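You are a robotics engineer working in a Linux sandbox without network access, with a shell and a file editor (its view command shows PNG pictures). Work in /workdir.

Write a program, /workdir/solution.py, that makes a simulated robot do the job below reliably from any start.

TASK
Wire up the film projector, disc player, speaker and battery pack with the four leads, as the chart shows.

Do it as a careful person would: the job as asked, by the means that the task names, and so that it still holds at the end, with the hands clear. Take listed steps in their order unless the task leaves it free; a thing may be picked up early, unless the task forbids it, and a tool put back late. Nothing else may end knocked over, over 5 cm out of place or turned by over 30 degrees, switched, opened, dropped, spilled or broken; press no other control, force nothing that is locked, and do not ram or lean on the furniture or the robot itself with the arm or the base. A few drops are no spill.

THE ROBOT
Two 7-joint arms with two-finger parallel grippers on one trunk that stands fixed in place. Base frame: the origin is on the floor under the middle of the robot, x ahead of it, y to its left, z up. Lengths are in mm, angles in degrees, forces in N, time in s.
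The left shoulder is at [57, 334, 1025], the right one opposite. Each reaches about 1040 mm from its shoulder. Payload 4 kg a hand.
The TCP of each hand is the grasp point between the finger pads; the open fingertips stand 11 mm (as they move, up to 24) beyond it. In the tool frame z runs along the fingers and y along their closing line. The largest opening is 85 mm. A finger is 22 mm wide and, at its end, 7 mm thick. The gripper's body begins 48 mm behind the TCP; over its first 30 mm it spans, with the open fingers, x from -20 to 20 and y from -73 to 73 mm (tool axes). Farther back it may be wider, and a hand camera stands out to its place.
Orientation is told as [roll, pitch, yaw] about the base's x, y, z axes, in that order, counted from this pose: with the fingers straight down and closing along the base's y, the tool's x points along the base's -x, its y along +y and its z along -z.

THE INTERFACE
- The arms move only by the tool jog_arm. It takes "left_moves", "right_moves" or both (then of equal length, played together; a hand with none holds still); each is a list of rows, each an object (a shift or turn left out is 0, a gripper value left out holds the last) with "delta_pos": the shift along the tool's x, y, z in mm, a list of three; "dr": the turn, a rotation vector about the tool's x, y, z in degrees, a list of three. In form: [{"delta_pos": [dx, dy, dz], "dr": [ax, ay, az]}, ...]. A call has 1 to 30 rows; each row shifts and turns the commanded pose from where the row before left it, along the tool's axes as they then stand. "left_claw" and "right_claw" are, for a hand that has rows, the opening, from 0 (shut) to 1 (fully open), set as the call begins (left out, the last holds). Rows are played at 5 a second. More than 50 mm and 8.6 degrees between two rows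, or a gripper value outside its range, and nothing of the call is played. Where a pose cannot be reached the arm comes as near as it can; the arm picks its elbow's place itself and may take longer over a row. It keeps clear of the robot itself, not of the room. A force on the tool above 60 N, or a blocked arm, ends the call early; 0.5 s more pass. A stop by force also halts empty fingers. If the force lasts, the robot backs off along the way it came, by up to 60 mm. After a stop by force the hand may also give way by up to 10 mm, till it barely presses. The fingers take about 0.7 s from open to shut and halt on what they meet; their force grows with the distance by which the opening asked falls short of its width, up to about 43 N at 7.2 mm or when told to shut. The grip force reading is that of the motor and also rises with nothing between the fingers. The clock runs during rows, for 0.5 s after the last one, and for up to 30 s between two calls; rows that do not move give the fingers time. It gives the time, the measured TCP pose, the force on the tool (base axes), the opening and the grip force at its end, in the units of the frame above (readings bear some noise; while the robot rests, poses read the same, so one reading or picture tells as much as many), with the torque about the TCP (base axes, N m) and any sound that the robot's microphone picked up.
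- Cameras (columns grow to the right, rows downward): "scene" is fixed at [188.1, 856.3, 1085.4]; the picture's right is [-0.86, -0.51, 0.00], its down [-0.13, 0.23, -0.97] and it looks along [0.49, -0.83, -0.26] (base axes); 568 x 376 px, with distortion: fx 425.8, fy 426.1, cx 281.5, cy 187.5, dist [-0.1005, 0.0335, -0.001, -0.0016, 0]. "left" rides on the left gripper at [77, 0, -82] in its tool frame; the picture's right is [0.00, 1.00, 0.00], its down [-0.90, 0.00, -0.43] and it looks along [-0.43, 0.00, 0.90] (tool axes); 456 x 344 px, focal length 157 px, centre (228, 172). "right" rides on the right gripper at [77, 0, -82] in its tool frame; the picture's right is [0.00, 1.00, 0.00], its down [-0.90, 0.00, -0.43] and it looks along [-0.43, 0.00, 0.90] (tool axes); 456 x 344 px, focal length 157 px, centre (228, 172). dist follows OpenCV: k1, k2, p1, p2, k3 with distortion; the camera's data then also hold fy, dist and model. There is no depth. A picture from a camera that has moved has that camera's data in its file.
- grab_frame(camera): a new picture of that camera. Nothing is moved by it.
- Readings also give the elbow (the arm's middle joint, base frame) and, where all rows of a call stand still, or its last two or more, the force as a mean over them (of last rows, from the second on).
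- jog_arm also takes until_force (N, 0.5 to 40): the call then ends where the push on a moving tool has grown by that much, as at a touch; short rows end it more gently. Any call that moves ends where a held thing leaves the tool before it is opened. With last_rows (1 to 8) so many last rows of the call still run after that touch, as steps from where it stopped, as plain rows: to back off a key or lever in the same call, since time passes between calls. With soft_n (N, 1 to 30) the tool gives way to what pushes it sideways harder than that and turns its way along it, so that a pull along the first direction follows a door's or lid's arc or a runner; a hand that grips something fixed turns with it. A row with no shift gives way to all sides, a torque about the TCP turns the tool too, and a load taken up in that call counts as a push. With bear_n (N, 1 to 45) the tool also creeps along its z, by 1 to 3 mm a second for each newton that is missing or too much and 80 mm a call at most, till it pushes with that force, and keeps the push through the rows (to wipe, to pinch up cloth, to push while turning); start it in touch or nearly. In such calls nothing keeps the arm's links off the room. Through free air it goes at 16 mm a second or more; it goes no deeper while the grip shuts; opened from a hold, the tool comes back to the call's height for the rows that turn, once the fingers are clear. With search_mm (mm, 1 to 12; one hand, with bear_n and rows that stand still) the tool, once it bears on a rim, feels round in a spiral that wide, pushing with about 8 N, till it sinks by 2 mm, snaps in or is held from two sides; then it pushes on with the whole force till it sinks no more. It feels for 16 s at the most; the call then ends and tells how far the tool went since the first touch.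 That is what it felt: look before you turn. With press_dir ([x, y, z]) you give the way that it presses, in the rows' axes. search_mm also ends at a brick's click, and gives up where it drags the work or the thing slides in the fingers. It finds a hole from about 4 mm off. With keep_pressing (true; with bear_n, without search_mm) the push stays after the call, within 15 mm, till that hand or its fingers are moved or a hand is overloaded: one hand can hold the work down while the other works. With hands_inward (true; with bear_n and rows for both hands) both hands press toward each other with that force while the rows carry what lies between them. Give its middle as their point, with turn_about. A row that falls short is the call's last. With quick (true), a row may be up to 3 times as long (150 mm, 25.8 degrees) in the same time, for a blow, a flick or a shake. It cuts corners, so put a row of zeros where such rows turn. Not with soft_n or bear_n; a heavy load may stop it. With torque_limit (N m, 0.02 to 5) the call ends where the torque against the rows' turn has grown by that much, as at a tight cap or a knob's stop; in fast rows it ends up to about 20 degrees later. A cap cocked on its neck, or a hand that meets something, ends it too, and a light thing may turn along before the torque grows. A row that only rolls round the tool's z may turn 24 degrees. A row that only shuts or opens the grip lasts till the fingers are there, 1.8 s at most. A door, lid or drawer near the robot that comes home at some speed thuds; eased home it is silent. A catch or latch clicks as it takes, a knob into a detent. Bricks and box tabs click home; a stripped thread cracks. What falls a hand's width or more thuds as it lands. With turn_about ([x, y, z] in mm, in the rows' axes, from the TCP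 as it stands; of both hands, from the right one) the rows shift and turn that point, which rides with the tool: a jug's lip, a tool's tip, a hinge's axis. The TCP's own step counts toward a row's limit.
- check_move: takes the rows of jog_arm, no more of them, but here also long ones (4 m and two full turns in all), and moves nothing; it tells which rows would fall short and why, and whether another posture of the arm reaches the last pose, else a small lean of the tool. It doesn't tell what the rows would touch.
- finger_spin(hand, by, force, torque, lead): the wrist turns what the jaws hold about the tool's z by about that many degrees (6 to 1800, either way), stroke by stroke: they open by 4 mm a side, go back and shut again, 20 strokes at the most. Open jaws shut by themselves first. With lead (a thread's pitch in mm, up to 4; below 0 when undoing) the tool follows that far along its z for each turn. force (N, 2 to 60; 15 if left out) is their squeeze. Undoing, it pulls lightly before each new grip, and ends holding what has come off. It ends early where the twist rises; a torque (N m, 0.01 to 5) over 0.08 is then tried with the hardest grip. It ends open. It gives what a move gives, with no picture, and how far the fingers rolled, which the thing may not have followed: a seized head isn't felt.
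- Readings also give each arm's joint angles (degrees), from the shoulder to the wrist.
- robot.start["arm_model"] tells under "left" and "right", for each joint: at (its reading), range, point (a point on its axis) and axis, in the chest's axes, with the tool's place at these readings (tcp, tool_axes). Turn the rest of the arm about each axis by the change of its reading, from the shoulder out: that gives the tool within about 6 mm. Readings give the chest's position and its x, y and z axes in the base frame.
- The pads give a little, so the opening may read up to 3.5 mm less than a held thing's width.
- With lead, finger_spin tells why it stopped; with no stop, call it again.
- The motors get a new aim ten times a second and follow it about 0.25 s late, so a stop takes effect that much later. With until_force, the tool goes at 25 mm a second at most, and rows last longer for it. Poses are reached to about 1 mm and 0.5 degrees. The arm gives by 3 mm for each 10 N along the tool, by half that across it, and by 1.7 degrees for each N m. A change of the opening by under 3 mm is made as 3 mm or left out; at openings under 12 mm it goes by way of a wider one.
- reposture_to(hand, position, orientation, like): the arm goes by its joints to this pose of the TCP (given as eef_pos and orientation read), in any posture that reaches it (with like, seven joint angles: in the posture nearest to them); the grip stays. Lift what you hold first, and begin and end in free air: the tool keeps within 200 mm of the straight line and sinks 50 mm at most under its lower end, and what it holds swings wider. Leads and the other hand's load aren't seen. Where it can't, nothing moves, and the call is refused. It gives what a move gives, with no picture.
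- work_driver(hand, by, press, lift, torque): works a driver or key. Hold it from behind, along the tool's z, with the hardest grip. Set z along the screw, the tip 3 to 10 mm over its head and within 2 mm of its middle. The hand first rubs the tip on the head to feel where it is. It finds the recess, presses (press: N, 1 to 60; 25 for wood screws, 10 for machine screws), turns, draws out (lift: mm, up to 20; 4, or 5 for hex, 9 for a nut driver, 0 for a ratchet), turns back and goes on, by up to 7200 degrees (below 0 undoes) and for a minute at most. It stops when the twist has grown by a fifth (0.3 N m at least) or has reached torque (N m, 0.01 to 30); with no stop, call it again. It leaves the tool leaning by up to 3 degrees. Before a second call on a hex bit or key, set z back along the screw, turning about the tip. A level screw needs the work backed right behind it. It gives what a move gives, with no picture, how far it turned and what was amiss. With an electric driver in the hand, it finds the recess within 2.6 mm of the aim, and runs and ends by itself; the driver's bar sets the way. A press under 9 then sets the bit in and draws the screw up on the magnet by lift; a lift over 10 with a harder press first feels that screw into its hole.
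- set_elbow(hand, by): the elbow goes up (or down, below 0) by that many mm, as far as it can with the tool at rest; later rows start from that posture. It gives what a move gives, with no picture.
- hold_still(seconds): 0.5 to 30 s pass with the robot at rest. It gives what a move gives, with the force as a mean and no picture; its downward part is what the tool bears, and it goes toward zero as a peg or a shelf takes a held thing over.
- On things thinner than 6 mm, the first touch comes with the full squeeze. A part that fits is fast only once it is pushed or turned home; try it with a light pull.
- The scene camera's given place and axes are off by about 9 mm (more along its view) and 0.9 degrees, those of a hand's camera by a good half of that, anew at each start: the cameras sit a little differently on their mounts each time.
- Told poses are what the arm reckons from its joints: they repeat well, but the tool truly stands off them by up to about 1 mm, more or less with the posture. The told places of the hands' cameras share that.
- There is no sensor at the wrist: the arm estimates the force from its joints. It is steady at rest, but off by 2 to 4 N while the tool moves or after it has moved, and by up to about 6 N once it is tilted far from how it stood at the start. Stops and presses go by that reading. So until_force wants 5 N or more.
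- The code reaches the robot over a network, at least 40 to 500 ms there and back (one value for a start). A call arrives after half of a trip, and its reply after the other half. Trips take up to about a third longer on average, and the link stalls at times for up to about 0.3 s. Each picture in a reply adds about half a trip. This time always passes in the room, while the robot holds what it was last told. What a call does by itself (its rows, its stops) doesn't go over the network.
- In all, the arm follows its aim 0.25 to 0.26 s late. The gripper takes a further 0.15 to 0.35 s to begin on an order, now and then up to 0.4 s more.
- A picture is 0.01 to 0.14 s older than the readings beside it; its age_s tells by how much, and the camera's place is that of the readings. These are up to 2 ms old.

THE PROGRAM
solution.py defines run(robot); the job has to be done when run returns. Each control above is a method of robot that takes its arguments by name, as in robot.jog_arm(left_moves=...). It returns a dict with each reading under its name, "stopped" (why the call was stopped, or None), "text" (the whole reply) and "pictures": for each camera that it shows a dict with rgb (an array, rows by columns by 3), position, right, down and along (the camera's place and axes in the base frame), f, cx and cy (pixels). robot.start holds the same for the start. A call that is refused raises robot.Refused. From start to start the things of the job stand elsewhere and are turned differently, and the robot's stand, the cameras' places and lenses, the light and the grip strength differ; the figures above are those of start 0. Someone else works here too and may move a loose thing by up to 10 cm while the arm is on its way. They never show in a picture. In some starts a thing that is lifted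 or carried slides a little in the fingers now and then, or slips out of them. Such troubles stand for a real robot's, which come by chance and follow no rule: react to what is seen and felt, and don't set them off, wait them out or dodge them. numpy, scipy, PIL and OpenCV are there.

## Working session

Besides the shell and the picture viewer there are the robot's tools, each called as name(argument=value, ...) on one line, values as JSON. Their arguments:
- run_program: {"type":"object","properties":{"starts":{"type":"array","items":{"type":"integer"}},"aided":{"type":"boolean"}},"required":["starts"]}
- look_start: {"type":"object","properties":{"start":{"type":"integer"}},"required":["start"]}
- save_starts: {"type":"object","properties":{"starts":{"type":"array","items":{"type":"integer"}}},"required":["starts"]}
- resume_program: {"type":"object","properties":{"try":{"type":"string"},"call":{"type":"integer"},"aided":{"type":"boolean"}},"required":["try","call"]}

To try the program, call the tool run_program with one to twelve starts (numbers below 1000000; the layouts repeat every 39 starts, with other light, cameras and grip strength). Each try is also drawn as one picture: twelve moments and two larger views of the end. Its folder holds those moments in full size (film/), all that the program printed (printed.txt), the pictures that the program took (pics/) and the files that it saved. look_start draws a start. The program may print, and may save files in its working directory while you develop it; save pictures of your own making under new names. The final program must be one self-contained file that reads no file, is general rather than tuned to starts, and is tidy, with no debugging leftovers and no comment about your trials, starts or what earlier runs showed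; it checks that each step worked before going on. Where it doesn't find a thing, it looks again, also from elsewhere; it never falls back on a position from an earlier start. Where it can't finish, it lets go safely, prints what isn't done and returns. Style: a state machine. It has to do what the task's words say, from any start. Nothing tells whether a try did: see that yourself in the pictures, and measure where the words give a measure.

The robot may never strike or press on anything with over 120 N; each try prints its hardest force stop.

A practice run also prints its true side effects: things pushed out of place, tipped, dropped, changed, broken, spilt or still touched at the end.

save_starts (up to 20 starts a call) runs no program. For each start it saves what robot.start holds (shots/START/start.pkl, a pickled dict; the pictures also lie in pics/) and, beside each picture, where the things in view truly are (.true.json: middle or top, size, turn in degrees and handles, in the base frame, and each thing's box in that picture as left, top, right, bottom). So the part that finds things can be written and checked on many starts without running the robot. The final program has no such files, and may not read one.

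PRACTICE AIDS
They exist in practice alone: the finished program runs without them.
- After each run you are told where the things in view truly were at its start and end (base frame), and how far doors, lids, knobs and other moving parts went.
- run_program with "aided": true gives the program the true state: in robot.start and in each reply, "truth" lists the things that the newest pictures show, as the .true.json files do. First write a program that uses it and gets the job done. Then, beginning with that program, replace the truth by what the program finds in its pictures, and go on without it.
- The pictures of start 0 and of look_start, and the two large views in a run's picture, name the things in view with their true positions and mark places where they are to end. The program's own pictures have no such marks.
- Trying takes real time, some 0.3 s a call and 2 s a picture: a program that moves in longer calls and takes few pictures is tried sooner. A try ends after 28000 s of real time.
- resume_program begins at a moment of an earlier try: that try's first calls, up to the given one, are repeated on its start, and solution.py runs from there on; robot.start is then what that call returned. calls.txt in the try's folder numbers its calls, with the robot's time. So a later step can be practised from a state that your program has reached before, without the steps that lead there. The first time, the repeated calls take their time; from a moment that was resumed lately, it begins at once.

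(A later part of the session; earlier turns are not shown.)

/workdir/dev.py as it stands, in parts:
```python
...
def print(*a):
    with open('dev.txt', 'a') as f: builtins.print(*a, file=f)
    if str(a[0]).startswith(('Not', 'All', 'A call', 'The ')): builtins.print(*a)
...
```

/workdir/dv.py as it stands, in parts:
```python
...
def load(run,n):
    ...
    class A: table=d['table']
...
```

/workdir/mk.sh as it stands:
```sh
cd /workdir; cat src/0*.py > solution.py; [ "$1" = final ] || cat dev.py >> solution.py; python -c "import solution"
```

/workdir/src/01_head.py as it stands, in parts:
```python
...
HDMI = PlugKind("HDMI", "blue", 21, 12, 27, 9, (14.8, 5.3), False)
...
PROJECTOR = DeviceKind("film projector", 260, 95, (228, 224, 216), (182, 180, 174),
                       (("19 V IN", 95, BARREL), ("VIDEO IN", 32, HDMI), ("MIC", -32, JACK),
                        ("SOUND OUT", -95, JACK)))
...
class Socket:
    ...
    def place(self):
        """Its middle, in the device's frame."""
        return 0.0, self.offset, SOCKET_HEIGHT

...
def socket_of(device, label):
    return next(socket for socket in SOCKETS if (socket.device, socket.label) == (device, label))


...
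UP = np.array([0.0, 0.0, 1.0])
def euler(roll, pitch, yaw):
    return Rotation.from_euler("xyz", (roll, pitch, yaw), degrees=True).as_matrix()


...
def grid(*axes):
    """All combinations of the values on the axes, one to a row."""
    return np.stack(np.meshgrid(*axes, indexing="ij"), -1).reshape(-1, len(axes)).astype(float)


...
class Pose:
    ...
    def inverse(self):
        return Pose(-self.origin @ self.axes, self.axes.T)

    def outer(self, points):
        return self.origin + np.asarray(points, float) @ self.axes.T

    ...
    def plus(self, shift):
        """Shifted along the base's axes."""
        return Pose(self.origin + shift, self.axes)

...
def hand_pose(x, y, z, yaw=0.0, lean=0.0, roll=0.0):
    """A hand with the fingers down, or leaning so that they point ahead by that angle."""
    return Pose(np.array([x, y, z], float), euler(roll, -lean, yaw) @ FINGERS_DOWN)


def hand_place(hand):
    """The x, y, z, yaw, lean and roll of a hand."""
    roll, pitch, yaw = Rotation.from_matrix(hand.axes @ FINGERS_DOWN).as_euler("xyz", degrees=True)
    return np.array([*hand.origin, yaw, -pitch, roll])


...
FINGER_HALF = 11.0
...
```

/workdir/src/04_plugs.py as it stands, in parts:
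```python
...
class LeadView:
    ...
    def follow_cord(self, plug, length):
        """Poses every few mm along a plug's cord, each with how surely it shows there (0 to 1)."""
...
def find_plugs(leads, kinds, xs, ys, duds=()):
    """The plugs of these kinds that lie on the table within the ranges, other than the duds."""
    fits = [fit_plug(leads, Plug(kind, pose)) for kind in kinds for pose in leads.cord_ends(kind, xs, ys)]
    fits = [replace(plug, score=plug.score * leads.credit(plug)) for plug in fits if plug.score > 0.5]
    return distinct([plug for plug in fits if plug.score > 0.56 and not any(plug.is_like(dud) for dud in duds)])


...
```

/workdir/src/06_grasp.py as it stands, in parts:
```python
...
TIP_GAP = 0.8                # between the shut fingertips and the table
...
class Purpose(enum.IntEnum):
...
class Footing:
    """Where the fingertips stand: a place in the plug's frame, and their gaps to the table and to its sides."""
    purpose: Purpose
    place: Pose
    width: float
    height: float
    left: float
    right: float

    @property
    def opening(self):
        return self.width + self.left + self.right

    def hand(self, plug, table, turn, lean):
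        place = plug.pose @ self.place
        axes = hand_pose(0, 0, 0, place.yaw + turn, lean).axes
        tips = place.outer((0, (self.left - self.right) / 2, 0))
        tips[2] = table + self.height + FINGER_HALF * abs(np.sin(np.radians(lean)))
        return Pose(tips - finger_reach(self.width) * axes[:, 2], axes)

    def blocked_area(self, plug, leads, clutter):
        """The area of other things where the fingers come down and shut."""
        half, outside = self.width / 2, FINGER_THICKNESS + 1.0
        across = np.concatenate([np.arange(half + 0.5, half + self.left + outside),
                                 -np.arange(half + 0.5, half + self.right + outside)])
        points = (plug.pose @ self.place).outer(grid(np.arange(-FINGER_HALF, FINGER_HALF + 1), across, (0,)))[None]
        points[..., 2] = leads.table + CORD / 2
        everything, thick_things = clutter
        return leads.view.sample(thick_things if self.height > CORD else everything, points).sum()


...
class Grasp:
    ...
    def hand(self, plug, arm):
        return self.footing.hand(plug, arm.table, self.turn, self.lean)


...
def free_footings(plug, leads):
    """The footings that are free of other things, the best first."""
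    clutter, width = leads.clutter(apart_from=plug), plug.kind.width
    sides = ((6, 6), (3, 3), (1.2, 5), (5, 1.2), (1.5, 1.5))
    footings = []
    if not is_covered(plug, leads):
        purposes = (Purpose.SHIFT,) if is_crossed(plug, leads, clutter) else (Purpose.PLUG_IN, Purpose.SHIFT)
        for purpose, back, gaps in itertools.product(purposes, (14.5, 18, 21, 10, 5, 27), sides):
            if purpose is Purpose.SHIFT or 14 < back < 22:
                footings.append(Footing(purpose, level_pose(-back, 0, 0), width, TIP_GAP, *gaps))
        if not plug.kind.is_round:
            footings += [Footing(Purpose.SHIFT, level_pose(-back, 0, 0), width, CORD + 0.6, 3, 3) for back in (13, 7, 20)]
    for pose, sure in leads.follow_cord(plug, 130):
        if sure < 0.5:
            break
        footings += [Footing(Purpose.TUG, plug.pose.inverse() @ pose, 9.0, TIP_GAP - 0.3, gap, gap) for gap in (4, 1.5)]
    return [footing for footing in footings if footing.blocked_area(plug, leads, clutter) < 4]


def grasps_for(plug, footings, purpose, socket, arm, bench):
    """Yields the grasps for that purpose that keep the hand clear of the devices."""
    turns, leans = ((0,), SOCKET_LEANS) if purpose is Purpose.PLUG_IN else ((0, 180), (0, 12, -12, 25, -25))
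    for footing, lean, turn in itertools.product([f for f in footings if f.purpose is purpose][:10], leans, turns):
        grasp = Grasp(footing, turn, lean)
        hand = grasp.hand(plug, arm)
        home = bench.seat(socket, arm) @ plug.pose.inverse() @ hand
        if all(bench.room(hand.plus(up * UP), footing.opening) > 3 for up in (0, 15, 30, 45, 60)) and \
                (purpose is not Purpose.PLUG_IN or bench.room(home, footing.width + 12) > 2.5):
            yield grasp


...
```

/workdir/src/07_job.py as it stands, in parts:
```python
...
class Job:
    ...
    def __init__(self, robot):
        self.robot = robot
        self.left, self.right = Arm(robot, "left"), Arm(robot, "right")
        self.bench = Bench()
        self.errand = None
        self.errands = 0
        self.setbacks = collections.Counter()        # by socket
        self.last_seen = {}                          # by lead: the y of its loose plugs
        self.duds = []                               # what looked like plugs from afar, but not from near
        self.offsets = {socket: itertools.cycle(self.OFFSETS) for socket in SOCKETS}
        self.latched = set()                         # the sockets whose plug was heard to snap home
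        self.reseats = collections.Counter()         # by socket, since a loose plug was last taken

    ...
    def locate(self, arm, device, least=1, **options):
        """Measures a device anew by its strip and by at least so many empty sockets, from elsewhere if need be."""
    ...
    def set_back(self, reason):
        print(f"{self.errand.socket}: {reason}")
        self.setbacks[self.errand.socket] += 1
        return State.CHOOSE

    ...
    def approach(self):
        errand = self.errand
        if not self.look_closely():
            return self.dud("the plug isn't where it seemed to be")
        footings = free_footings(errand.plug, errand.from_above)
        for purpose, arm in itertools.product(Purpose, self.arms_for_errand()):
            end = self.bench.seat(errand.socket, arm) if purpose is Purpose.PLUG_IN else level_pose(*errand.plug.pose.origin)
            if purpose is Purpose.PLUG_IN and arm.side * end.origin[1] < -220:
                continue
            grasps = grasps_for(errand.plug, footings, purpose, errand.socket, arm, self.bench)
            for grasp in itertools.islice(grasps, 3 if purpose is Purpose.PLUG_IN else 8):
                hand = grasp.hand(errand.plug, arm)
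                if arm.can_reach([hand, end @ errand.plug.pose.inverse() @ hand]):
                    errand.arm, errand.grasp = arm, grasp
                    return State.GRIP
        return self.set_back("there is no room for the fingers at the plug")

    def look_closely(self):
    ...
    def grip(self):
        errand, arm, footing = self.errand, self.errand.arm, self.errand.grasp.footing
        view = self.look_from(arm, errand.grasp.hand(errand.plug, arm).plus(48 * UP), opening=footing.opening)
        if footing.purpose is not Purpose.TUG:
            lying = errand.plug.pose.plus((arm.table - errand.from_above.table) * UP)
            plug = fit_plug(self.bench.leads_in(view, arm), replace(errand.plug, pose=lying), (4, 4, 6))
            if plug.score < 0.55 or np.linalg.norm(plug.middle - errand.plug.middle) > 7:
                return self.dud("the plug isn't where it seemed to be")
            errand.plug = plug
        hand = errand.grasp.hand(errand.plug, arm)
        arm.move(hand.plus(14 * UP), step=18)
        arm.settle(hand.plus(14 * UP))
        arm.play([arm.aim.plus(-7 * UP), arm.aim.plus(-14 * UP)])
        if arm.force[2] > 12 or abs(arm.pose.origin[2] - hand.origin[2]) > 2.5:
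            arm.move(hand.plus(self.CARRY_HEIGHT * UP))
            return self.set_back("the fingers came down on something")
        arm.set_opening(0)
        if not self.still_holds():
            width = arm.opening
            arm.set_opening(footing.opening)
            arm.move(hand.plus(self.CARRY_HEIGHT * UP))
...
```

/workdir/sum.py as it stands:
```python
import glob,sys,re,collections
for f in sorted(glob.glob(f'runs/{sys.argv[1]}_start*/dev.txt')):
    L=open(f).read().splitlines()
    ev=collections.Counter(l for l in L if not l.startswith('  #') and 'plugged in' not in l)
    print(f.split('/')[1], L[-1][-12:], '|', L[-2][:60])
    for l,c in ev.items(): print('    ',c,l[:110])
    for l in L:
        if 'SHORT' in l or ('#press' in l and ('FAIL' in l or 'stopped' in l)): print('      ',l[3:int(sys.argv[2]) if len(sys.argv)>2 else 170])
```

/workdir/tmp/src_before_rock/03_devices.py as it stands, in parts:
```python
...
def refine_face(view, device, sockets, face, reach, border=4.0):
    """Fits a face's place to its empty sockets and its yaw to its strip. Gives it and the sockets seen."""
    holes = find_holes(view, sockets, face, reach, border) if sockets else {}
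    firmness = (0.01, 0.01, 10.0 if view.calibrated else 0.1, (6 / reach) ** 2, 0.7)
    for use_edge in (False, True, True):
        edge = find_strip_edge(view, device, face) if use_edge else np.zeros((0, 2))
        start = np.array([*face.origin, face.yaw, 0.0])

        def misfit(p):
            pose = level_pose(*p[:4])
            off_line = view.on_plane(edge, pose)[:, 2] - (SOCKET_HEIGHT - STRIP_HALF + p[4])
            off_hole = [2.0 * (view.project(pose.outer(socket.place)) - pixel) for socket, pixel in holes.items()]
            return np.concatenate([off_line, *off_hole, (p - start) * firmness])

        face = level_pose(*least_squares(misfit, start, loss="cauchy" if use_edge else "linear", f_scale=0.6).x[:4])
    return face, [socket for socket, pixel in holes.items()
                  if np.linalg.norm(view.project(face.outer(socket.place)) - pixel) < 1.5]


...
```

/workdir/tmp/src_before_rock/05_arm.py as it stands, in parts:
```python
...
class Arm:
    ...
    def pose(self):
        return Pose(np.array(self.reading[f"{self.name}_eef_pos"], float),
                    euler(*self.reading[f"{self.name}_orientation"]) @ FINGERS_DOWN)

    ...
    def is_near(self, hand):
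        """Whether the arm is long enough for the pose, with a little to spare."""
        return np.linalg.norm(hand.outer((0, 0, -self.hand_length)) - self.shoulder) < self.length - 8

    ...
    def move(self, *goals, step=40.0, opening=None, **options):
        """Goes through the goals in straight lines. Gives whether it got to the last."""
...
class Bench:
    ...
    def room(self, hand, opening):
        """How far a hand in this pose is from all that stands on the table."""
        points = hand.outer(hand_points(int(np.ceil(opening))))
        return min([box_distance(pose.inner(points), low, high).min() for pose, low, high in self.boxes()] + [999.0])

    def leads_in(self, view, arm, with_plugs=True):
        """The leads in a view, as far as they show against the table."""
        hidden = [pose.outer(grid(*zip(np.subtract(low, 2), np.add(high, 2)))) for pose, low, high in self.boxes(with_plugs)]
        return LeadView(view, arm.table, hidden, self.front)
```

```bash
cd /workdir; python sum.py 020 60 | grep -v "pressed home" | grep -v "press.*FAIL"| head -40; grep -h "HEARD" runs/020_start*/dev.txt | head; grep -h "#press" runs/020_start8/dev.txt | cut -c1-330; grep -h "#press.*FAIL" runs/020_start{10,2,15}/dev.txt | cut -c1-75
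```

```text
020_start10 v159 t=1133  | All four leads are plugged in.
020_start15 v168 t=1085  | All four leads are plugged in.
     3 VIDEO IN of the film projector: there is no room for the fingers at the plug
     1 VIDEO IN of the film projector: the plug is laid down to be taken anew
       MOVE SHORT right [ 676.7 -213.7  889.2    0.    -0.     0
020_start2 v176 t=1232  | All four leads are plugged in.
     1 VIDEO OUT of the disc player: the plug is laid down to be taken anew
020_start8 v161 t=1170  | All four leads are plugged in.
  #press barrel SNAP snap  w 11.9 maxF 15 lat [1.8 2.9] off [0.8 2.1] 0.2:1(-0.1) 0.6:4(-0.2) 3.1:9(-0.4) 3.9:11(-0.7) 4.4:13(-0.4) 4.5:15(-0.0) 8.3:9(2.1)
  #press barrel SNAP snap  w 11.6 maxF 16 lat [4.3 1.9] off [0.7 0.6] 0.6:1(0.3) 1.7:5(0.3) 3.6:10(0.6) 4.6:13(0.6) 4.6:15(0.6) 5.4:15(0.5) 6.9:16(0.5) 8.6:15(0.5)
  #press jack SNAP snap  w 10.7 maxF 16 lat [4.6 2.3] off [0.9 0.9] 1.4:3(0.3) 2.3:6(-0.0) 3.7:9(-0.4) 7.1:8(-0.3) 7.7:13(-0.4) 7.9:13(-0.2) 8.3:14(0.9) 9.0:16(0.8) 11.3:16(0.8) 12.9:15(0.9)
  #press jack SNAP snap  w 10.7 maxF 24 lat [2.1 2.9] off [0.3 1.5] -0.2:3(-0.1) 1.2:8(-0.3) 3.7:9(-0.1) 5.1:12(-0.2) 6.0:17(-0.2) 6.4:16(-0.3) 7.7:16(1.1) 7.9:17(1.3) 8.0:23(0.8) 8.5:22(0.2) 8.8:22(-0.9) 8.9:24(-1.2) 9.0:24(-1.0) 11.4:18(0.9) 12.7:17(1.5)
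  #press HDMI SNAP snap  w 20.9 maxF 23 lat [3.2 5.6] off [0.6 0.5] -0.4:6(-0.1) 0.6:10(-0.1) 1.2:13(-0.4) 1.6:16(-0.4) 3.2:19(-0.3) 3.4:20(-0.3) 4.0:20(-0.1) 4.1:23(0.0) 8.1:17(-0.5)
  #press USB-A SNAP snap  w 16.8 maxF 10 lat [1.7 2.9] off [0.6 0.4] 0.7:2(0.0) 1.5:6(0.1) 2.6:7(0.4) 4.2:10(0.2) 7.7:8(0.1)
  #press HDMI SNAP snap  w 20.9 maxF 20 lat [1.7 3.3] off [0.7 0.2] -0.5:2(0.0) 0.7:3(-0.1) 1.7:8(-0.0) 2.6:11(0.2) 4.1:14(0.1) 4.2:15(0.1) 4.2:15(0.1) 4.9:17(0.1) 5.1:20(0.1) 9.0:13(-0.2)
  #press USB-C SNAP snap  w 12.8 maxF 16 lat [1.5 2.9] off [0.6 0.1] -1.0:3(0.0) -0.3:6(-0.1) 0.4:10(-0.0) 2.0:12(-0.1) 2.0:16(-0.0) 5.3:15(-0.1)
  #press jack FAIL   w 7.2 maxF 38 lat [4.2 8.8] off [0.9 2.4] 9.4:8(0.8) 9.5:14(0.6) 9.5:15(0.6) 9.6:17(1.2) 9.3:20(1.1) 9.2:25(1.1) 9.3:29(0.7) 9.4:33(-0.6) 12.4:27(-2.3) 12.5:26(-1.3) 12.5:28(-1.0) 13.4:30(2.4) 14.4:34(1.6) 14.3:37(-1.7) 14.3:37(-1.7) 14.3:36(-1.6) 14.3:36(-1.6) 14.3:36(-1.6) 14.7:38(1.4) 14.7:38(1.4) 14.7:37
  #press HDMI FAIL   w 6.7 maxF 41 lat [13.4 15. ] off [2.4 2.4] 7.9:5(1.1) 7.9:10(0.8) 7.9:14(0.7) 7.9:17(0.7) 7.6:18(1.6) 7.7:19(2.4) 7.7:22(2.3) 7.8:26(0.7) 8.0:29(-0.3) 8.0:31(-0.6) 8.3:31(-0.3) 10.0:31(1.5) 10.2:33(2.1) 10.2:34(2.2) 10.2:38(2.4) 10.4:39(1.7) 10.4:41(1.7) 10.4:41(1.7) 10.5:38(1.3) 10.5:37(1.5) 10.5:34(1.6) 1
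  #press barrel FAIL   w 7.2 maxF 43 lat [ 4.9 12.4] off [1. 3.] 11.9:7(0.7) 12.1:8(0.1) 12.1:13(-0.3) 12.1:12(-0.1) 12.2:14(3.0) 12.4:17(2.8) 12.4:20(1.9) 12.3:23(0.8) 12.1:27(-0.1) 12.2:29(-0.5) 12.2:29(-0.3) 12.3:27(0.3) 12.9:29(2.2) 13.0:32(2.6) 13.3:34(1.6) 13.4:36(0.9) 14.8:38(0.5) 14.8:38(0.5) 14.9:36(0.1) 14.9:36(0.2) 15
  #press jack FAIL   w 6.7 maxF 42 lat [ 7.1 12.1] off [1.4 1.7] 13.2:7(0.5) 13.3:12(0.3) 13.4:13(0.3) 13.7:16(1.2) 14.1:18(1.5) 14.4:22(1.7) 14.3:26(1.1) 14.3:31(0.4) 14.4:34(0.2) 14.5:33(-0.1) 14.5:34(0.1) 14.8:34(1.3) 14.8:38(1.7) 14.9:41(1.5) 14.9:40(1.3) 15.0:42(0.8) 15.0:42(0.8) 15.1:42(0.4) 15.2:40(0.4) 15.1:38(1.4) 15.1:
  #press USB-A FAIL   w 7.2 maxF 43 lat [ 4.8 10.9] off [1.3 2.8] 7.0:4(-0.2) 6.9:8(-0.8) 7.0:13(-1.1) 7.1:15(-0.8) 8.1:16(1.8) 8.2:18(1.9) 8.1:24(1.8) 8.3:27(-0.3) 8.3:30(-0.9) 8.3:31(-0.8) 8.5:31(-0.7) 9.8:32(0.6) 11.4:34(2.8) 11.5:36(2.8) 11.5:41(2.2) 11.3:41(0.5) 11.4:41(0.4) 11.4:41(0.4) 11.5:41(0.2) 11.6:37(0.2) 11.5:34(1.
  #press barrel FAIL   w 7.2 maxF 41 lat [6.8 8.7] off [2.  2.3] 10.5:4(0.1) 10.2:8(-0.2) 10.3:14(-0.6) 10.3:13(-0.3) 10.7:15(0.7) 10.7:17(0.6) 10.7:23(0.5) 10.7:27(0.5) 10.6:30(-1.1) 11.7:28(-2.3) 12.5:30(-0.7) 12.5:31(-0.6) 12.6:32(-0.7) 12.6:35(-0.7) 13.3:35(-0.8) 13.5:38(-0.9) 13.7:40(-0.9) 13.7:40(-0.9) 13.7:39(-1.0) 13.7:3
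  #press USB-C FAIL   w 7.2 maxF 40 lat [6.6 7. ] off [1.6 1.9] 5.2:4(-0.6) 5.4:9(-1.1) 5.4:12(-1.0) 5.3:14(0.3) 5.4:17(0.8) 5.4:20(0.8) 5.5:24(0.4) 5.5:27(0.3) 7.3:29(-1.6) 7.5:29(-1.9) 7.5:33(-1.7) 8.0:31(-1.0) 7.8:32(1.1) 7.9:35(0.9) 7.8:36(-1.3) 7.8:37(-1.2) 8.0:39(-1.2) 8.0:39(-1.2) 8.0:37(-1.4) 8.1:34(-1.3) 8.0:36(1.0) 7.9
  #press HDMI FAIL   w 7.5 maxF 43 lat [ 4.2 10.7] off [0.7 1.5] 9.7:5(0.4) 9.6:9(-0.2) 9.8:14(-0.5) 9.8:16(-0.5) 10.0:19(1.1) 10.1:21(1.3) 10.1:24(1.3) 10.2:31(1.1) 10.2:31(-0.8) 10.2:34(-1.2) 10.8:33(-1.3) 11.7:32(1.1) 11.8:35(1.3) 11.9:36(1.4) 11.9:38(1.5) 12.0:41(1.4) 12.0:43(0.3) 12.0:43(0.3) 12.1:40(-0.2) 12.1:38(-0.1) 12.
  #press jack FAIL   w 7.2 maxF 39 lat [ 5.7 10.3] off [1.3 2.9] 12.6:6(-0.
  #press HDMI FAIL   w 7.2 maxF 40 lat [ 4.9 12.4] off [1.1 1.6] 9.9:2(-0.8
  #press barrel FAIL   w 7.2 maxF 36 lat [3.  9.8] off [1.1 1.8] 9.5:4(-1.3
  #press jack FAIL   w 7.6 maxF 41 lat [ 4.1 10.9] off [0.9 1.9] 14.1:5(-0.
  #press USB-A FAIL   w 7.2 maxF 41 lat [ 6. 11.] off [1.2 2.3] 7.2:2(0.5) 
  #press barrel FAIL   w 7.6 maxF 42 lat [3.  7.9] off [0.9 1.3] 9.2:4(0.5)
  #press USB-C FAIL   w 7.6 maxF 43 lat [3.7 7.8] off [1.1 2.3] 5.4:3(0.4) 
  #press HDMI FAIL   w 7.6 maxF 41 lat [3.  8.6] off [1.1 1.3] 8.7:4(1.0) 8
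  #press jack FAIL   w 6.4 maxF 40 lat [ 3.9 10.1] off [0.8 1.2] 12.9:4(-0.
  #press HDMI FAIL   w 6.8 maxF 39 lat [4.8 8. ] off [1.  0.9] 10.3:2(-0.4)
  #press barrel FAIL   w 6.8 maxF 40 lat [ 3.7 10.9] off [1.1 1.4] 10.2:3(-
  #press jack FAIL   w 6.8 maxF 39 lat [6.4 5.3] off [1.7 1.2] 16.5:2(-0.7)
  #press USB-A FAIL   w 7.2 maxF 41 lat [ 9.5 10.7] off [1.4 1.8] 7.6:6(0.5
  #press barrel FAIL   w 6.4 maxF 40 lat [ 3.2 10.6] off [0.8 2.9] 8.6:7(1.
  #press USB-C FAIL   w 7.2 maxF 41 lat [3.4 9.2] off [0.7 3.2] 5.8:8(1.0) 
  #press HDMI FAIL   w 7.2 maxF 45 lat [ 3.6 12.8] off [0.7 2.1] 8.1:4(1.2)
  #press jack FAIL   w 7.0 maxF 38 lat [2.8 8.6] off [1.  2.9] 12.5:5(-0.2)
  #press HDMI FAIL   w 7.0 maxF 35 lat [6.6 8.1] off [1.5 2. ] 6.0:4(-1.1) 
  #press barrel FAIL   w 7.0 maxF 43 lat [ 2.5 11.2] off [1.1 2.1] 9.3:5(-1
  #press jack FAIL   w 6.7 maxF 25 lat [2.5 5.4] off [0.7 1.1] 10.3:4(-1.0)
  #press USB-A FAIL   w 6.3 maxF 18 lat [2.8 7.8] off [2.6 2.2] 7.5:4(-1.5)
  #press barrel FAIL   w 7.0 maxF 36 lat [5.7 6.9] off [1.7 2. ] 8.9:3(-1.5
  #press USB-C FAIL   w 7.0 maxF 31 lat [4.7 4.9] off [0.8 2.3] 4.3:6(-1.7)
  #press HDMI FAIL   w 7.0 maxF 39 lat [8.3 5.8] off [1.2 2.1] 8.3:4(-1.1) 
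```

```bash
cd /workdir && for s in 8 10 2 15; do grep -h "#locate\|#seated" runs/020_start$s/dev.txt | tail -12 | cut -c1-170; done; grep -c "#locate.*False" runs/020_start*/dev.txt
```

```text
  #locate speaker True v150 [ 686.5 -314.6    0.8] [ 681. -315.   -0.]
  #seated SOUND IN of the speaker v151 (array([-6.7,  0.1,  0. ]), 0, 0.87, 'true-est [ 1.2 -0.3 -0.7] dyaw -1 dpitch 0')
  #locate film projector True v152 [682.9 -93.1   0.5] [681. -94.  -0.]
  #seated VIDEO IN of the film projector v153 (array([-2.4, -1.5,  0. ]), -2, 0.93, 'true-est [ 0.3  0.3 -0.7] dyaw -2 dpitch -1')
  #seated 19 V IN of the film projector v154 (array([-1.4, -2.6,  0. ]), 0, 0.89, 'true-est [-0.7  0.8 -0.7] dyaw -1 dpitch -1')
  #seated SOUND OUT of the film projector v155 (array([-2.8, -2.1,  0. ]), 0, 0.91, 'true-est [ 0.1  1.3 -0.7] dyaw -0 dpitch 0')
  #locate battery pack True v156 [679.6 131.    0.4] [681. 130.  -0.]
  #seated 5 V of the battery pack v157 (array([-1.9, -0.8,  0. ]), -2, 0.87, 'true-est [ 2.   0.4 -0.4] dyaw 1 dpitch -2')
  #seated 19 V of the battery pack v158 (array([ 0.1, -0.9,  0. ]), 0, 0.9, 'true-est [0.  0.1 0.6] dyaw 0 dpitch 1')
  #locate disc player True v159 [679.3 321.2   0.1] [681. 321.  -0.]
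  #seated 5 V IN of the disc player v160 (array([-1.9, -0.1,  0. ]), 0, 0.88, 'true-est [ 2.7 -0.1 -0.4] dyaw 0 dpitch -2')
  #seated VIDEO OUT of the disc player v161 (array([ 0.5, -0.3,  0. ]), 0, 0.93, 'true-est [0.6 0.1 0.6] dyaw -0 dpitch 0')
  #locate speaker True v148 [ 681.2 -314.3   -0.4] [ 681. -315.   -0.]
  #seated SOUND IN of the speaker v149 (array([-2.4, -0.1,  0. ]), 0, 0.8, 'true-est [ 2.2 -0.7  0.7] dyaw 0 dpitch 0')
  #locate film projector True v150 [679.4 -94.1  -0.1] [681. -95.  -0.]
  #seated VIDEO IN of the film projector v151 (array([ 0.1, -0.5,  0. ]), 0, 0.93, 'true-est [ 0.9 -0.3  0.7] dyaw -0 dpitch -1')
  #seated 19 V IN of the film projector v152 (array([ 0.1, -0.3,  0. ]), 1, 0.9, 'true-est [ 1.4 -0.5  0.7] dyaw -1 dpitch -1')
  #seated SOUND OUT of the film projector v153 (array([ 1.1, -1.2,  0. ]), 0, 0.89, 'true-est [0.7 0.3 0.7] dyaw -0 dpitch 0')
  #locate battery pack True v154 [681.5 130.4  -0. ] [681. 130.  -0.]
  #seated 5 V of the battery pack v155 (array([-2.8,  0. ,  0. ]), 0, 0.88, 'true-est [ 0.7 -0.4  0.1] dyaw 0 dpitch -1')
  #seated 19 V of the battery pack v156 (array([-1.2,  0.1,  0. ]), 1, 0.9, 'true-est [ 0.7 -0.3  0.1] dyaw 0 dpitch 1')
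  #locate disc player True v157 [681.7 320.7   0.3] [681. 321.  -0.]
  #seated 5 V IN of the disc player v158 (array([-2.5, -0.5,  0. ]), -1, 0.9, 'true-est [1.1 0.6 0.1] dyaw 1 dpitch -1')
  #seated VIDEO OUT of the disc player v159 (array([-1.7,  0.2,  0. ]), -1, 0.94, 'true-est [ 0.3 -0.   0.1] dyaw -1 dpitch 0')
  #locate speaker True v165 [ 678.6 -313.9   -0.7] [ 681. -315.   -0.]
  #seated SOUND IN of the speaker v166 (array([-1.5, -1. ,  0. ]), 1, 0.74, 'true-est [ 3.9 -0.2  0.3] dyaw 0 dpitch 0')
  #locate film projector True v167 [677.5 -94.   -0.4] [681. -95.  -0.]
  #seated VIDEO IN of the film projector v168 (array([ 1.1, -0.7,  0. ]), 0, 0.93, 'true-est [ 1.7 -0.3  0.3] dyaw 0 dpitch -1')
  #seated 19 V IN of the film projector v169 (array([ 0.3, -0.8,  0. ]), 0, 0.9, 'true-est [ 2.6 -0.1  0.3] dyaw -0 dpitch -1')
  #seated SOUND OUT of the film projector v170 (array([ 1.9, -0.5,  0. ]), 1, 0.87, 'true-est [ 2.2 -0.4  0.3] dyaw -0 dpitch 0')
  #locate battery pack True v171 [681.5 130.2   0.3] [681. 130.  -0.]
  #seated 5 V of the battery pack v172 (array([-3. , -0.7,  0. ]), 0, 0.86, 'true-est [1.2 0.5 0.9] dyaw -0 dpitch -1')
  #seated 19 V of the battery pack v173 (array([-2.3, -0.1,  0. ]), -2, 0.9, 'true-est [ 0.6 -0.4 -0.1] dyaw -1 dpitch -2')
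  #locate disc player True v174 [679.6 320.6   0. ] [681. 320.  -0.]
  #seated 5 V IN of the disc player v175 (array([-1.4, -0.1,  0. ]), 0, 0.88, 'true-est [ 1.8  0.6 -0.1] dyaw -0 dpitch -2')
  #seated VIDEO OUT of the disc player v176 (array([-0. , -0.1,  0. ]), 0, 0.93, 'true-est [0.9 0.6 0.9] dyaw -0 dpitch 0')
  #locate speaker True v157 [ 731.7 -213.6    0.5] [ 731. -215.   -0.]
  #seated SOUND IN of the speaker v158 (array([-3.7, -0.2,  0. ]), 0, 0.83, 'true-est [ 3.  -1.1  0.8] dyaw -0 dpitch 0')
  #locate film projector True v159 [732.4   5.6   0. ] [731.   5.  -0.]
  #seated VIDEO IN of the film projector v160 (array([-1.2,  0.6,  0. ]), 0, 0.94, 'true-est [-0.7 -1.2 -0.3] dyaw 0 dpitch -1')
  #seated 19 V IN of the film projector v161 (array([-1.3,  0.6,  0. ]), 0, 0.92, 'true-est [ 0.  -1.1 -0.3] dyaw -0 dpitch 0')
  #seated SOUND OUT of the film projector v162 (array([-1.8, -0.6,  0. ]), 0, 0.88, 'true-est [ 0.4  0.1 -0.3] dyaw -0 dpitch 0')
  #locate battery pack True v163 [732.2 228.7   1. ] [731. 229.  -0.]
  #seated 5 V of the battery pack v164 (array([-2.8,  2.3,  0. ]), -3, 0.87, 'true-est [ 0.8 -1.4 -0.3] dyaw -1 dpitch -1')
  #seated 19 V of the battery pack v165 (array([-2.1,  1.5,  0. ]), 0, 0.89, 'true-est [ 0.4 -1.  -0.3] dyaw -1 dpitch -1')
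  #locate disc player True v166 [730.5 422.5   0.8] [731. 420.  -0.]
  #seated 5 V IN of the disc player v167 (array([-1.7, -0.5,  0. ]), 0, 0.88, 'true-est [ 1.8 -1.7 -0.3] dyaw -0 dpitch -1')
  #seated VIDEO OUT of the disc player v168 (array([-1.7, -0.5,  0. ]), 0, 0.93, 'true-est [ 1.1 -1.8 -0.3] dyaw -1 dpitch 0')
runs/020_start10/dev.txt:0
runs/020_start15/dev.txt:0
runs/020_start2/dev.txt:0
runs/020_start8/dev.txt:0
```

```bash
cd /workdir && grep -v "#press\|#sees\|#hold\|#seated\|#locate" runs/020_start15/dev.txt | head -64 | cut -c1-200; cat t9.py
```

```text
  #survey -> CALIBRATE v6 t=17 
  #calibrate -> CHOOSE v18 t=56 
  #cal [(array([ 1.1, -1.8,  4.1, -0.2, -0.1, -0.1]), np.float64(740.33)), (array([-4. , -4.1, -1.3, -0.1, -0.1, -0.4]), np.float64(739.22))] {'b': array([701.3, 229.1,   0.8]), 'd': array([729.9, 422
  #search red [('barrel', array([646.8,  -4.9]), -9, 0.88), ('barrel', array([634.9, -93.8]), -10, 0.8)]
  #plan left PLUG_IN [-14.5   0. ] 0.8 6 6 [639.3  -5.3 767.8  -8.9  20. ]
  #grip -> SIGHT v22 t=72 left
  #push -> RELEASE v25 t=94 left
19 V of the battery pack: plugged in
  #search red [('barrel', array([612. , -44.2]), -76, 0.81)]
  #plan right PLUG_IN [-14.5   0. ] 0.8 6 6 [610.3 -37.  766.7 -75.6  20. ]
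  #grip -> SIGHT v29 t=116 right
  #push -> RELEASE v32 t=141 right
19 V IN of the film projector: plugged in
  #search green [('jack', array([ 675. , -220.1]), 17, 0.77), ('jack', array([ 704.4, -314.9]), 17, 0.81)]
  #plan right PLUG_IN [-14.5   0. ] 0.8 6 6 [ 667.  -223.6  766.7   17.1   20. ]
  #grip -> SIGHT v36 t=159 right
  #push -> RELEASE v39 t=179 right
SOUND OUT of the film projector: plugged in
  #search green [('jack', array([ 651.7, -264.4]), -43, 0.87)]
  #plan right PLUG_IN [-14.5   0. ] 0.8 6 6 [ 643.4 -257.2  766.8  -42.5   27. ]
  #grip -> SIGHT v43 t=195 right
  #push -> RELEASE v46 t=210 right
SOUND IN of the speaker: plugged in
  #search blue [('HDMI', array([630.2, 222.8]), 5, 0.88), ('HDMI', array([689.2,  37.4]), -83, 0.88)]
VIDEO IN of the film projector: there is no room for the fingers at the plug
  #approach -> CHOOSE v48 t=222 
  #search blue [('HDMI', array([629.3, 222.6]), 7, 0.87), ('HDMI', array([688.5,  36.8]), -82, 0.78)]
VIDEO IN of the film projector: there is no room for the fingers at the plug
  #approach -> CHOOSE v50 t=238 
  #search blue [('HDMI', array([629.5, 223.1]), 7, 0.88), ('HDMI', array([688.6,  37.4]), -81, 0.79)]
VIDEO IN of the film projector: there is no room for the fingers at the plug
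  #approach -> CHOOSE v52 t=255 
  #search white [('USB-C', array([623.9, 433.5]), -16, 0.88), ('USB-A', array([584.8, 299. ]), -17, 0.9)]
  #plan left PLUG_IN [-14.5   0. ] 0.8 6 6 [575.6 301.4 767.7 -16.4  20. ]
  #grip -> SIGHT v56 t=276 left
  #push -> RELEASE v59 t=289 left
5 V of the battery pack: plugged in
  #search blue [('HDMI', array([629.6, 222.9]), 7, 0.87), ('HDMI', array([689. ,  36.9]), -79, 0.79)]
  #plan left PLUG_IN [-14.5   0. ] 0.8 6 6 [621.2 221.7 767.6   5.8  20. ]
  #grip -> SIGHT v63 t=306 left
  #push -> RELEASE v66 t=322 left
VIDEO OUT of the disc player: plugged in
  #search white [('USB-C', array([626.5, 431. ]), 16, 0.88)]
  #plan left PLUG_IN [-14.5   0. ] 0.8 6 6 [617.5 428.1 767.8  15.1  20. ]
  #grip -> SIGHT v70 t=336 left
  #push -> RELEASE v73 t=349 left
5 V IN of the disc player: plugged in
  #search blue [('HDMI', array([685.6,  48.3]), -33, 0.9)]
  #plan right TUG [-43.    0.5] 0.5 4 4 [657.3  68.4 765.9 -41.8  12. ]
  #grip -> LAY_DOWN v76 t=370 right
VIDEO IN of the film projector: the plug is laid down to be taken anew
  #lay_down -> CHOOSE v76 t=380 right
  #search blue [('HDMI', array([627.8,  12.2]), -36, 0.9)]
  #plan right PLUG_IN [-14.5   0. ] 0.8 6 6 [619.1  16.5 766.5 -34.6  20. ]
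  #grip -> SIGHT v80 t=406 right
  #push -> RELEASE v83 t=424 right
VIDEO IN of the film projector: plugged in
  #inspect -> RESEAT v85 t=431 right
SOUND IN of the speaker: pressed home
  #reseat -> CHOOSE v87 t=492 right
  #inspect -> RESEAT v91 t=506 left
VIDEO IN of the film projector: pressed home
  #reseat -> CHOOSE v93 t=561 left
  #inspect -> RESEAT v98 t=583 left
from dv import *
import sys
run=sys.argv[1]; ns=[int(a) for a in sys.argv[2:]]
ims=[]
for n in ns:
    d=load(run,n); im=draw(d['v'],[],sc=1 if len(ns)>4 else 2)
    cv2.putText(im,str(n),(5,20),0,0.7,(255,255,0),2)
    ims.append(im)
cols=3 if len(ns)>4 else 2
while len(ims)%cols: ims.append(0*ims[0])
from PIL import Image
Image.fromarray(np.vstack([np.hstack(ims[i:i+cols]) for i in range(0,len(ims),cols)])).save('tmp/m.png')
```

```bash
cd /workdir && python t9.py 020_start15 47 48 74 75; grep "MOVE SHORT" runs/020_start15/dev.txt | cut -c1-250
```

```text
  #MOVE SHORT right [ 676.7 -213.7  889.2    0.    -0.     0. ] [ 673.7 -208.   888.7    0.5    0.2    0.5] [ 1.4  0.1 -1.5] 
```

View /workdir/tmp/m.png

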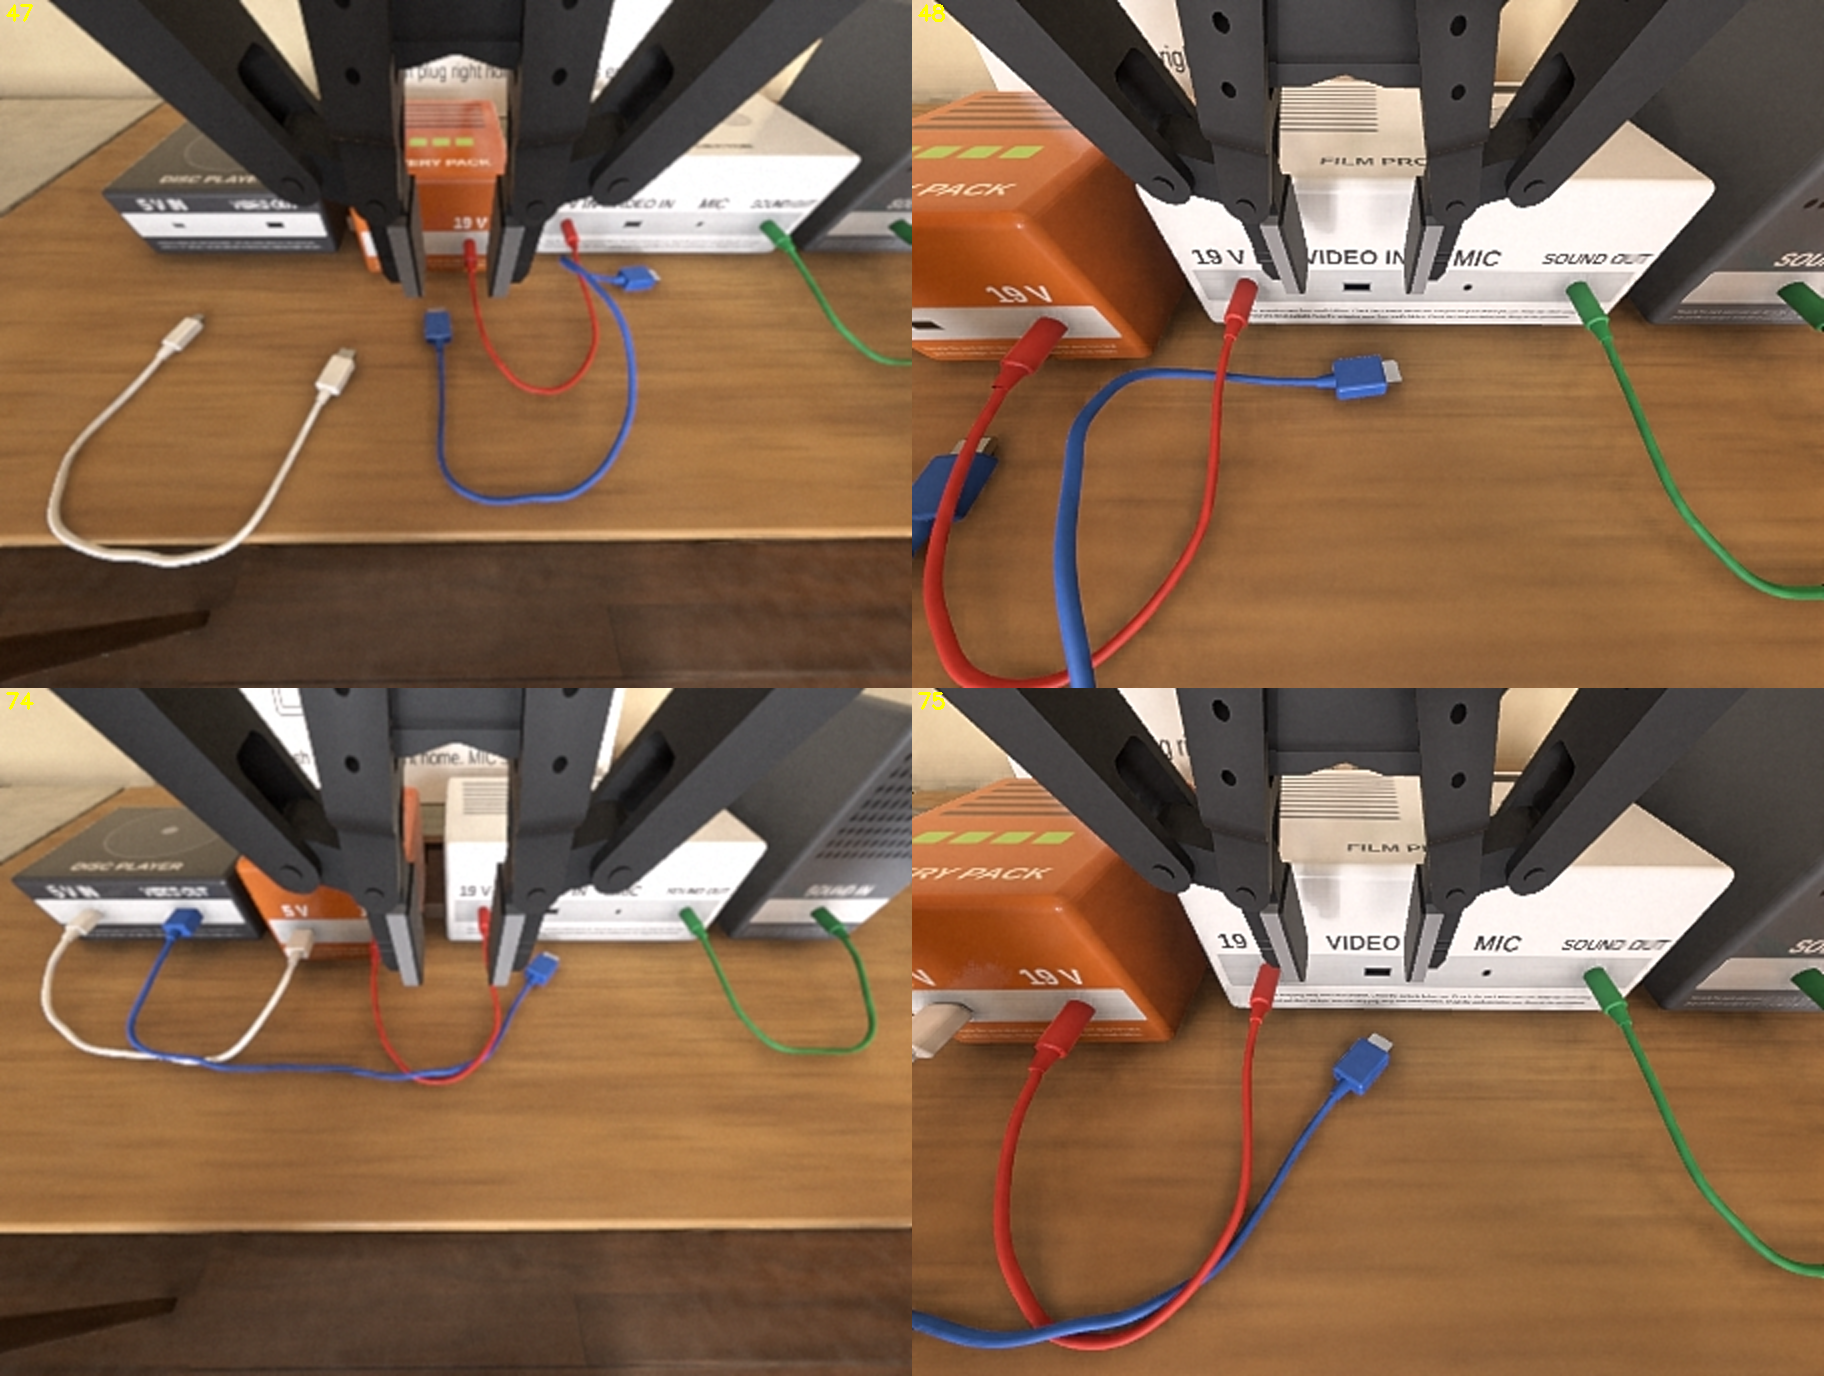

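```bash
cd /workdir && cp dev_full.py dev.py && python - <<'EOF'
def rep(a,b,cnt=1):
    global s
    assert s.count(a)==cnt,(a,s.count(a))
    s=s.replace(a,b)
p='src/03_devices.py'; s=open(p).read()
rep("firmness = (0.01, 0.01, 10.0","firmness = (0.01, 0.01 if holes else 2.0, 10.0")
open(p,'w').write(s)

p='src/06_grasp.py'; s=open(p).read()
rep('''    right: float

''','''    right: float
    skew: float = 0.0            # between the fingers' faces and a cord that they take

''')
rep('''        axes = hand_pose(0, 0, 0, place.yaw + turn, lean).axes
''','''        axes = hand_pose(0, 0, 0, place.yaw + self.skew + turn, lean).axes
''')
rep('''        points = (plug.pose @ self.place).outer(grid(np.arange(-FINGER_HALF, FINGER_HALF + 1), across, (0,)))[None]
''','''        points = grid(np.arange(-FINGER_HALF, FINGER_HALF + 1), across, (0,)) @ euler(0, 0, self.skew).T
        points = (plug.pose @ self.place).outer(points[abs(points[:, 1]) > half])[None]
''')
rep('''    for pose, sure in leads.follow_cord(plug, 130):
        if sure < 0.5:
            break
        footings += [Footing(Purpose.TUG, plug.pose.inverse() @ pose, 9.0, TIP_GAP - 0.3, gap, gap) for gap in (4, 1.5)]
''','''    trail = [plug.pose.inverse() @ pose for pose, _ in itertools.takewhile(lambda t: t[1] >= 0.5, leads.follow_cord(plug, 180))]
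    tugs = [Footing(Purpose.TUG, place, 9.0, TIP_GAP - 0.3, gap, gap, skew) for place in trail
            for skew, gap in ((0, 4), (0, 1.5), (30, 10), (-30, 10), (55, 21), (-55, 21))]
    footings += sorted(tugs, key=lambda footing: np.linalg.norm(footing.place.origin) + abs(footing.skew))
''')
rep('''    for footing, lean, turn in itertools.product([f for f in footings if f.purpose is purpose][:10], leans, turns):
''','''    for footing, lean, turn in itertools.product([f for f in footings if f.purpose is purpose], leans, turns):
''')
rep('''        if all(bench.room(hand.plus(up * UP), footing.opening) > 3 for up in (0, 15, 30, 45, 60)) and \\
''','''        if arm.is_near(hand) and all(bench.room(hand.plus(up * UP), footing.opening) > 3 for up in range(0, 61, 15)) and \\
''')
open(p,'w').write(s)
EOF
cat > t26.py <<'EOF'
from dv import *
import sys,time
d=load('020_start15',48); b=d['bench']; A=d['A']; A.is_near=staticmethod(lambda h:True)
L=b.leads_in(d['v'],A); near=np.arange(-70,71,2.)
p=find_plugs(L,[HDMI],689+near,37+near)[0]
t=time.time(); F=free_footings(p,L); print(len(F),time.time()-t)
for pur in Purpose:
    t=time.time(); G=list(grasps_for(p,F,pur,socket_of(PROJECTOR,'VIDEO IN'),A,b)); print(pur,len(G),time.time()-t)
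    for g in G[:8]: print('  ',g.footing.place.origin[:2],g.footing.skew,g.turn,g.lean,hand_place(g.hand(p,A)))
EOF
python t26.py
```

```text
82 0.04334139823913574
1 0 0.07925915718078613
2 0 0.4868626594543457
3 8 0.5688114166259766
   [-52.04   5.11] -55 180 12 [682.8   72.95 765.87  28.55  12.     0.  ]
   [-52.04   5.11] -55 0 -12 [ 682.8    72.95  765.87 -151.45  -12.      0.  ]
   [-52.04   5.11] -55 180 25 [678.2   70.45 766.48  28.55  25.     0.  ]
   [-52.04   5.11] -55 0 -25 [ 678.2    70.45  766.48 -151.45  -25.      0.  ]
   [-56.93   6.15] -55 180 12 [683.23  77.71 765.87  31.55  12.     0.  ]
   [-56.93   6.15] -55 0 -12 [ 683.23   77.71  765.87 -148.45  -12.      0.  ]
   [-56.93   6.15] -55 180 25 [678.77  74.97 766.48  31.55  25.     0.  ]
   [-56.93   6.15] -55 0 -25 [ 678.77   74.97  766.48 -148.45  -25.      0.  ]
```

```bash
cd /workdir && python - <<'EOF'
def rep(a,b,cnt=1):
    global s
    assert s.count(a)==cnt,(a,s.count(a))
    s=s.replace(a,b)
p='src/06_grasp.py'; s=open(p).read()
rep('''    def hand(self, plug, table, turn, lean):
''','''    def spot(self, plug):
        return plug.pose.outer(self.place.origin)

    def hand(self, plug, table, turn, lean):
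''')
open(p,'w').write(s)
p='src/07_job.py'; s=open(p).read()
rep('''        self.offsets = {''','''        self.failed_grips = []                       # the purpose and the spot of each, since the last good one
        self.offsets = {''')
rep('''        footings = free_footings(errand.plug, errand.from_above)
''','''        footings = [footing for footing in free_footings(errand.plug, errand.from_above)
                    if not any(purpose is footing.purpose and np.linalg.norm(spot - footing.spot(errand.plug)) < 8
                               for purpose, spot in self.failed_grips)]
''')
rep('''3 if purpose is Purpose.PLUG_IN else 8):''','''3 if purpose is Purpose.PLUG_IN else 12):''')
rep('''        return self.set_back("there is no room for the fingers at the plug")
''','''        self.failed_grips = []
        return self.set_back("there is no room for the fingers at the plug")
''')
rep('''        hand = errand.grasp.hand(errand.plug, arm)
        arm.move(hand.plus(14 * UP), step=18)
''','''        hand = errand.grasp.hand(errand.plug, arm)
        self.failed_grips.append((footing.purpose, footing.spot(errand.plug)))
        arm.move(hand.plus(14 * UP), step=18)
''')
rep('''        self.duds = []
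        self.reseats.clear()
''','''        self.duds, self.failed_grips = [], []
        self.reseats.clear()
''')
open(p,'w').write(s)
EOF
sh mk.sh
```

```text
(no output)
```

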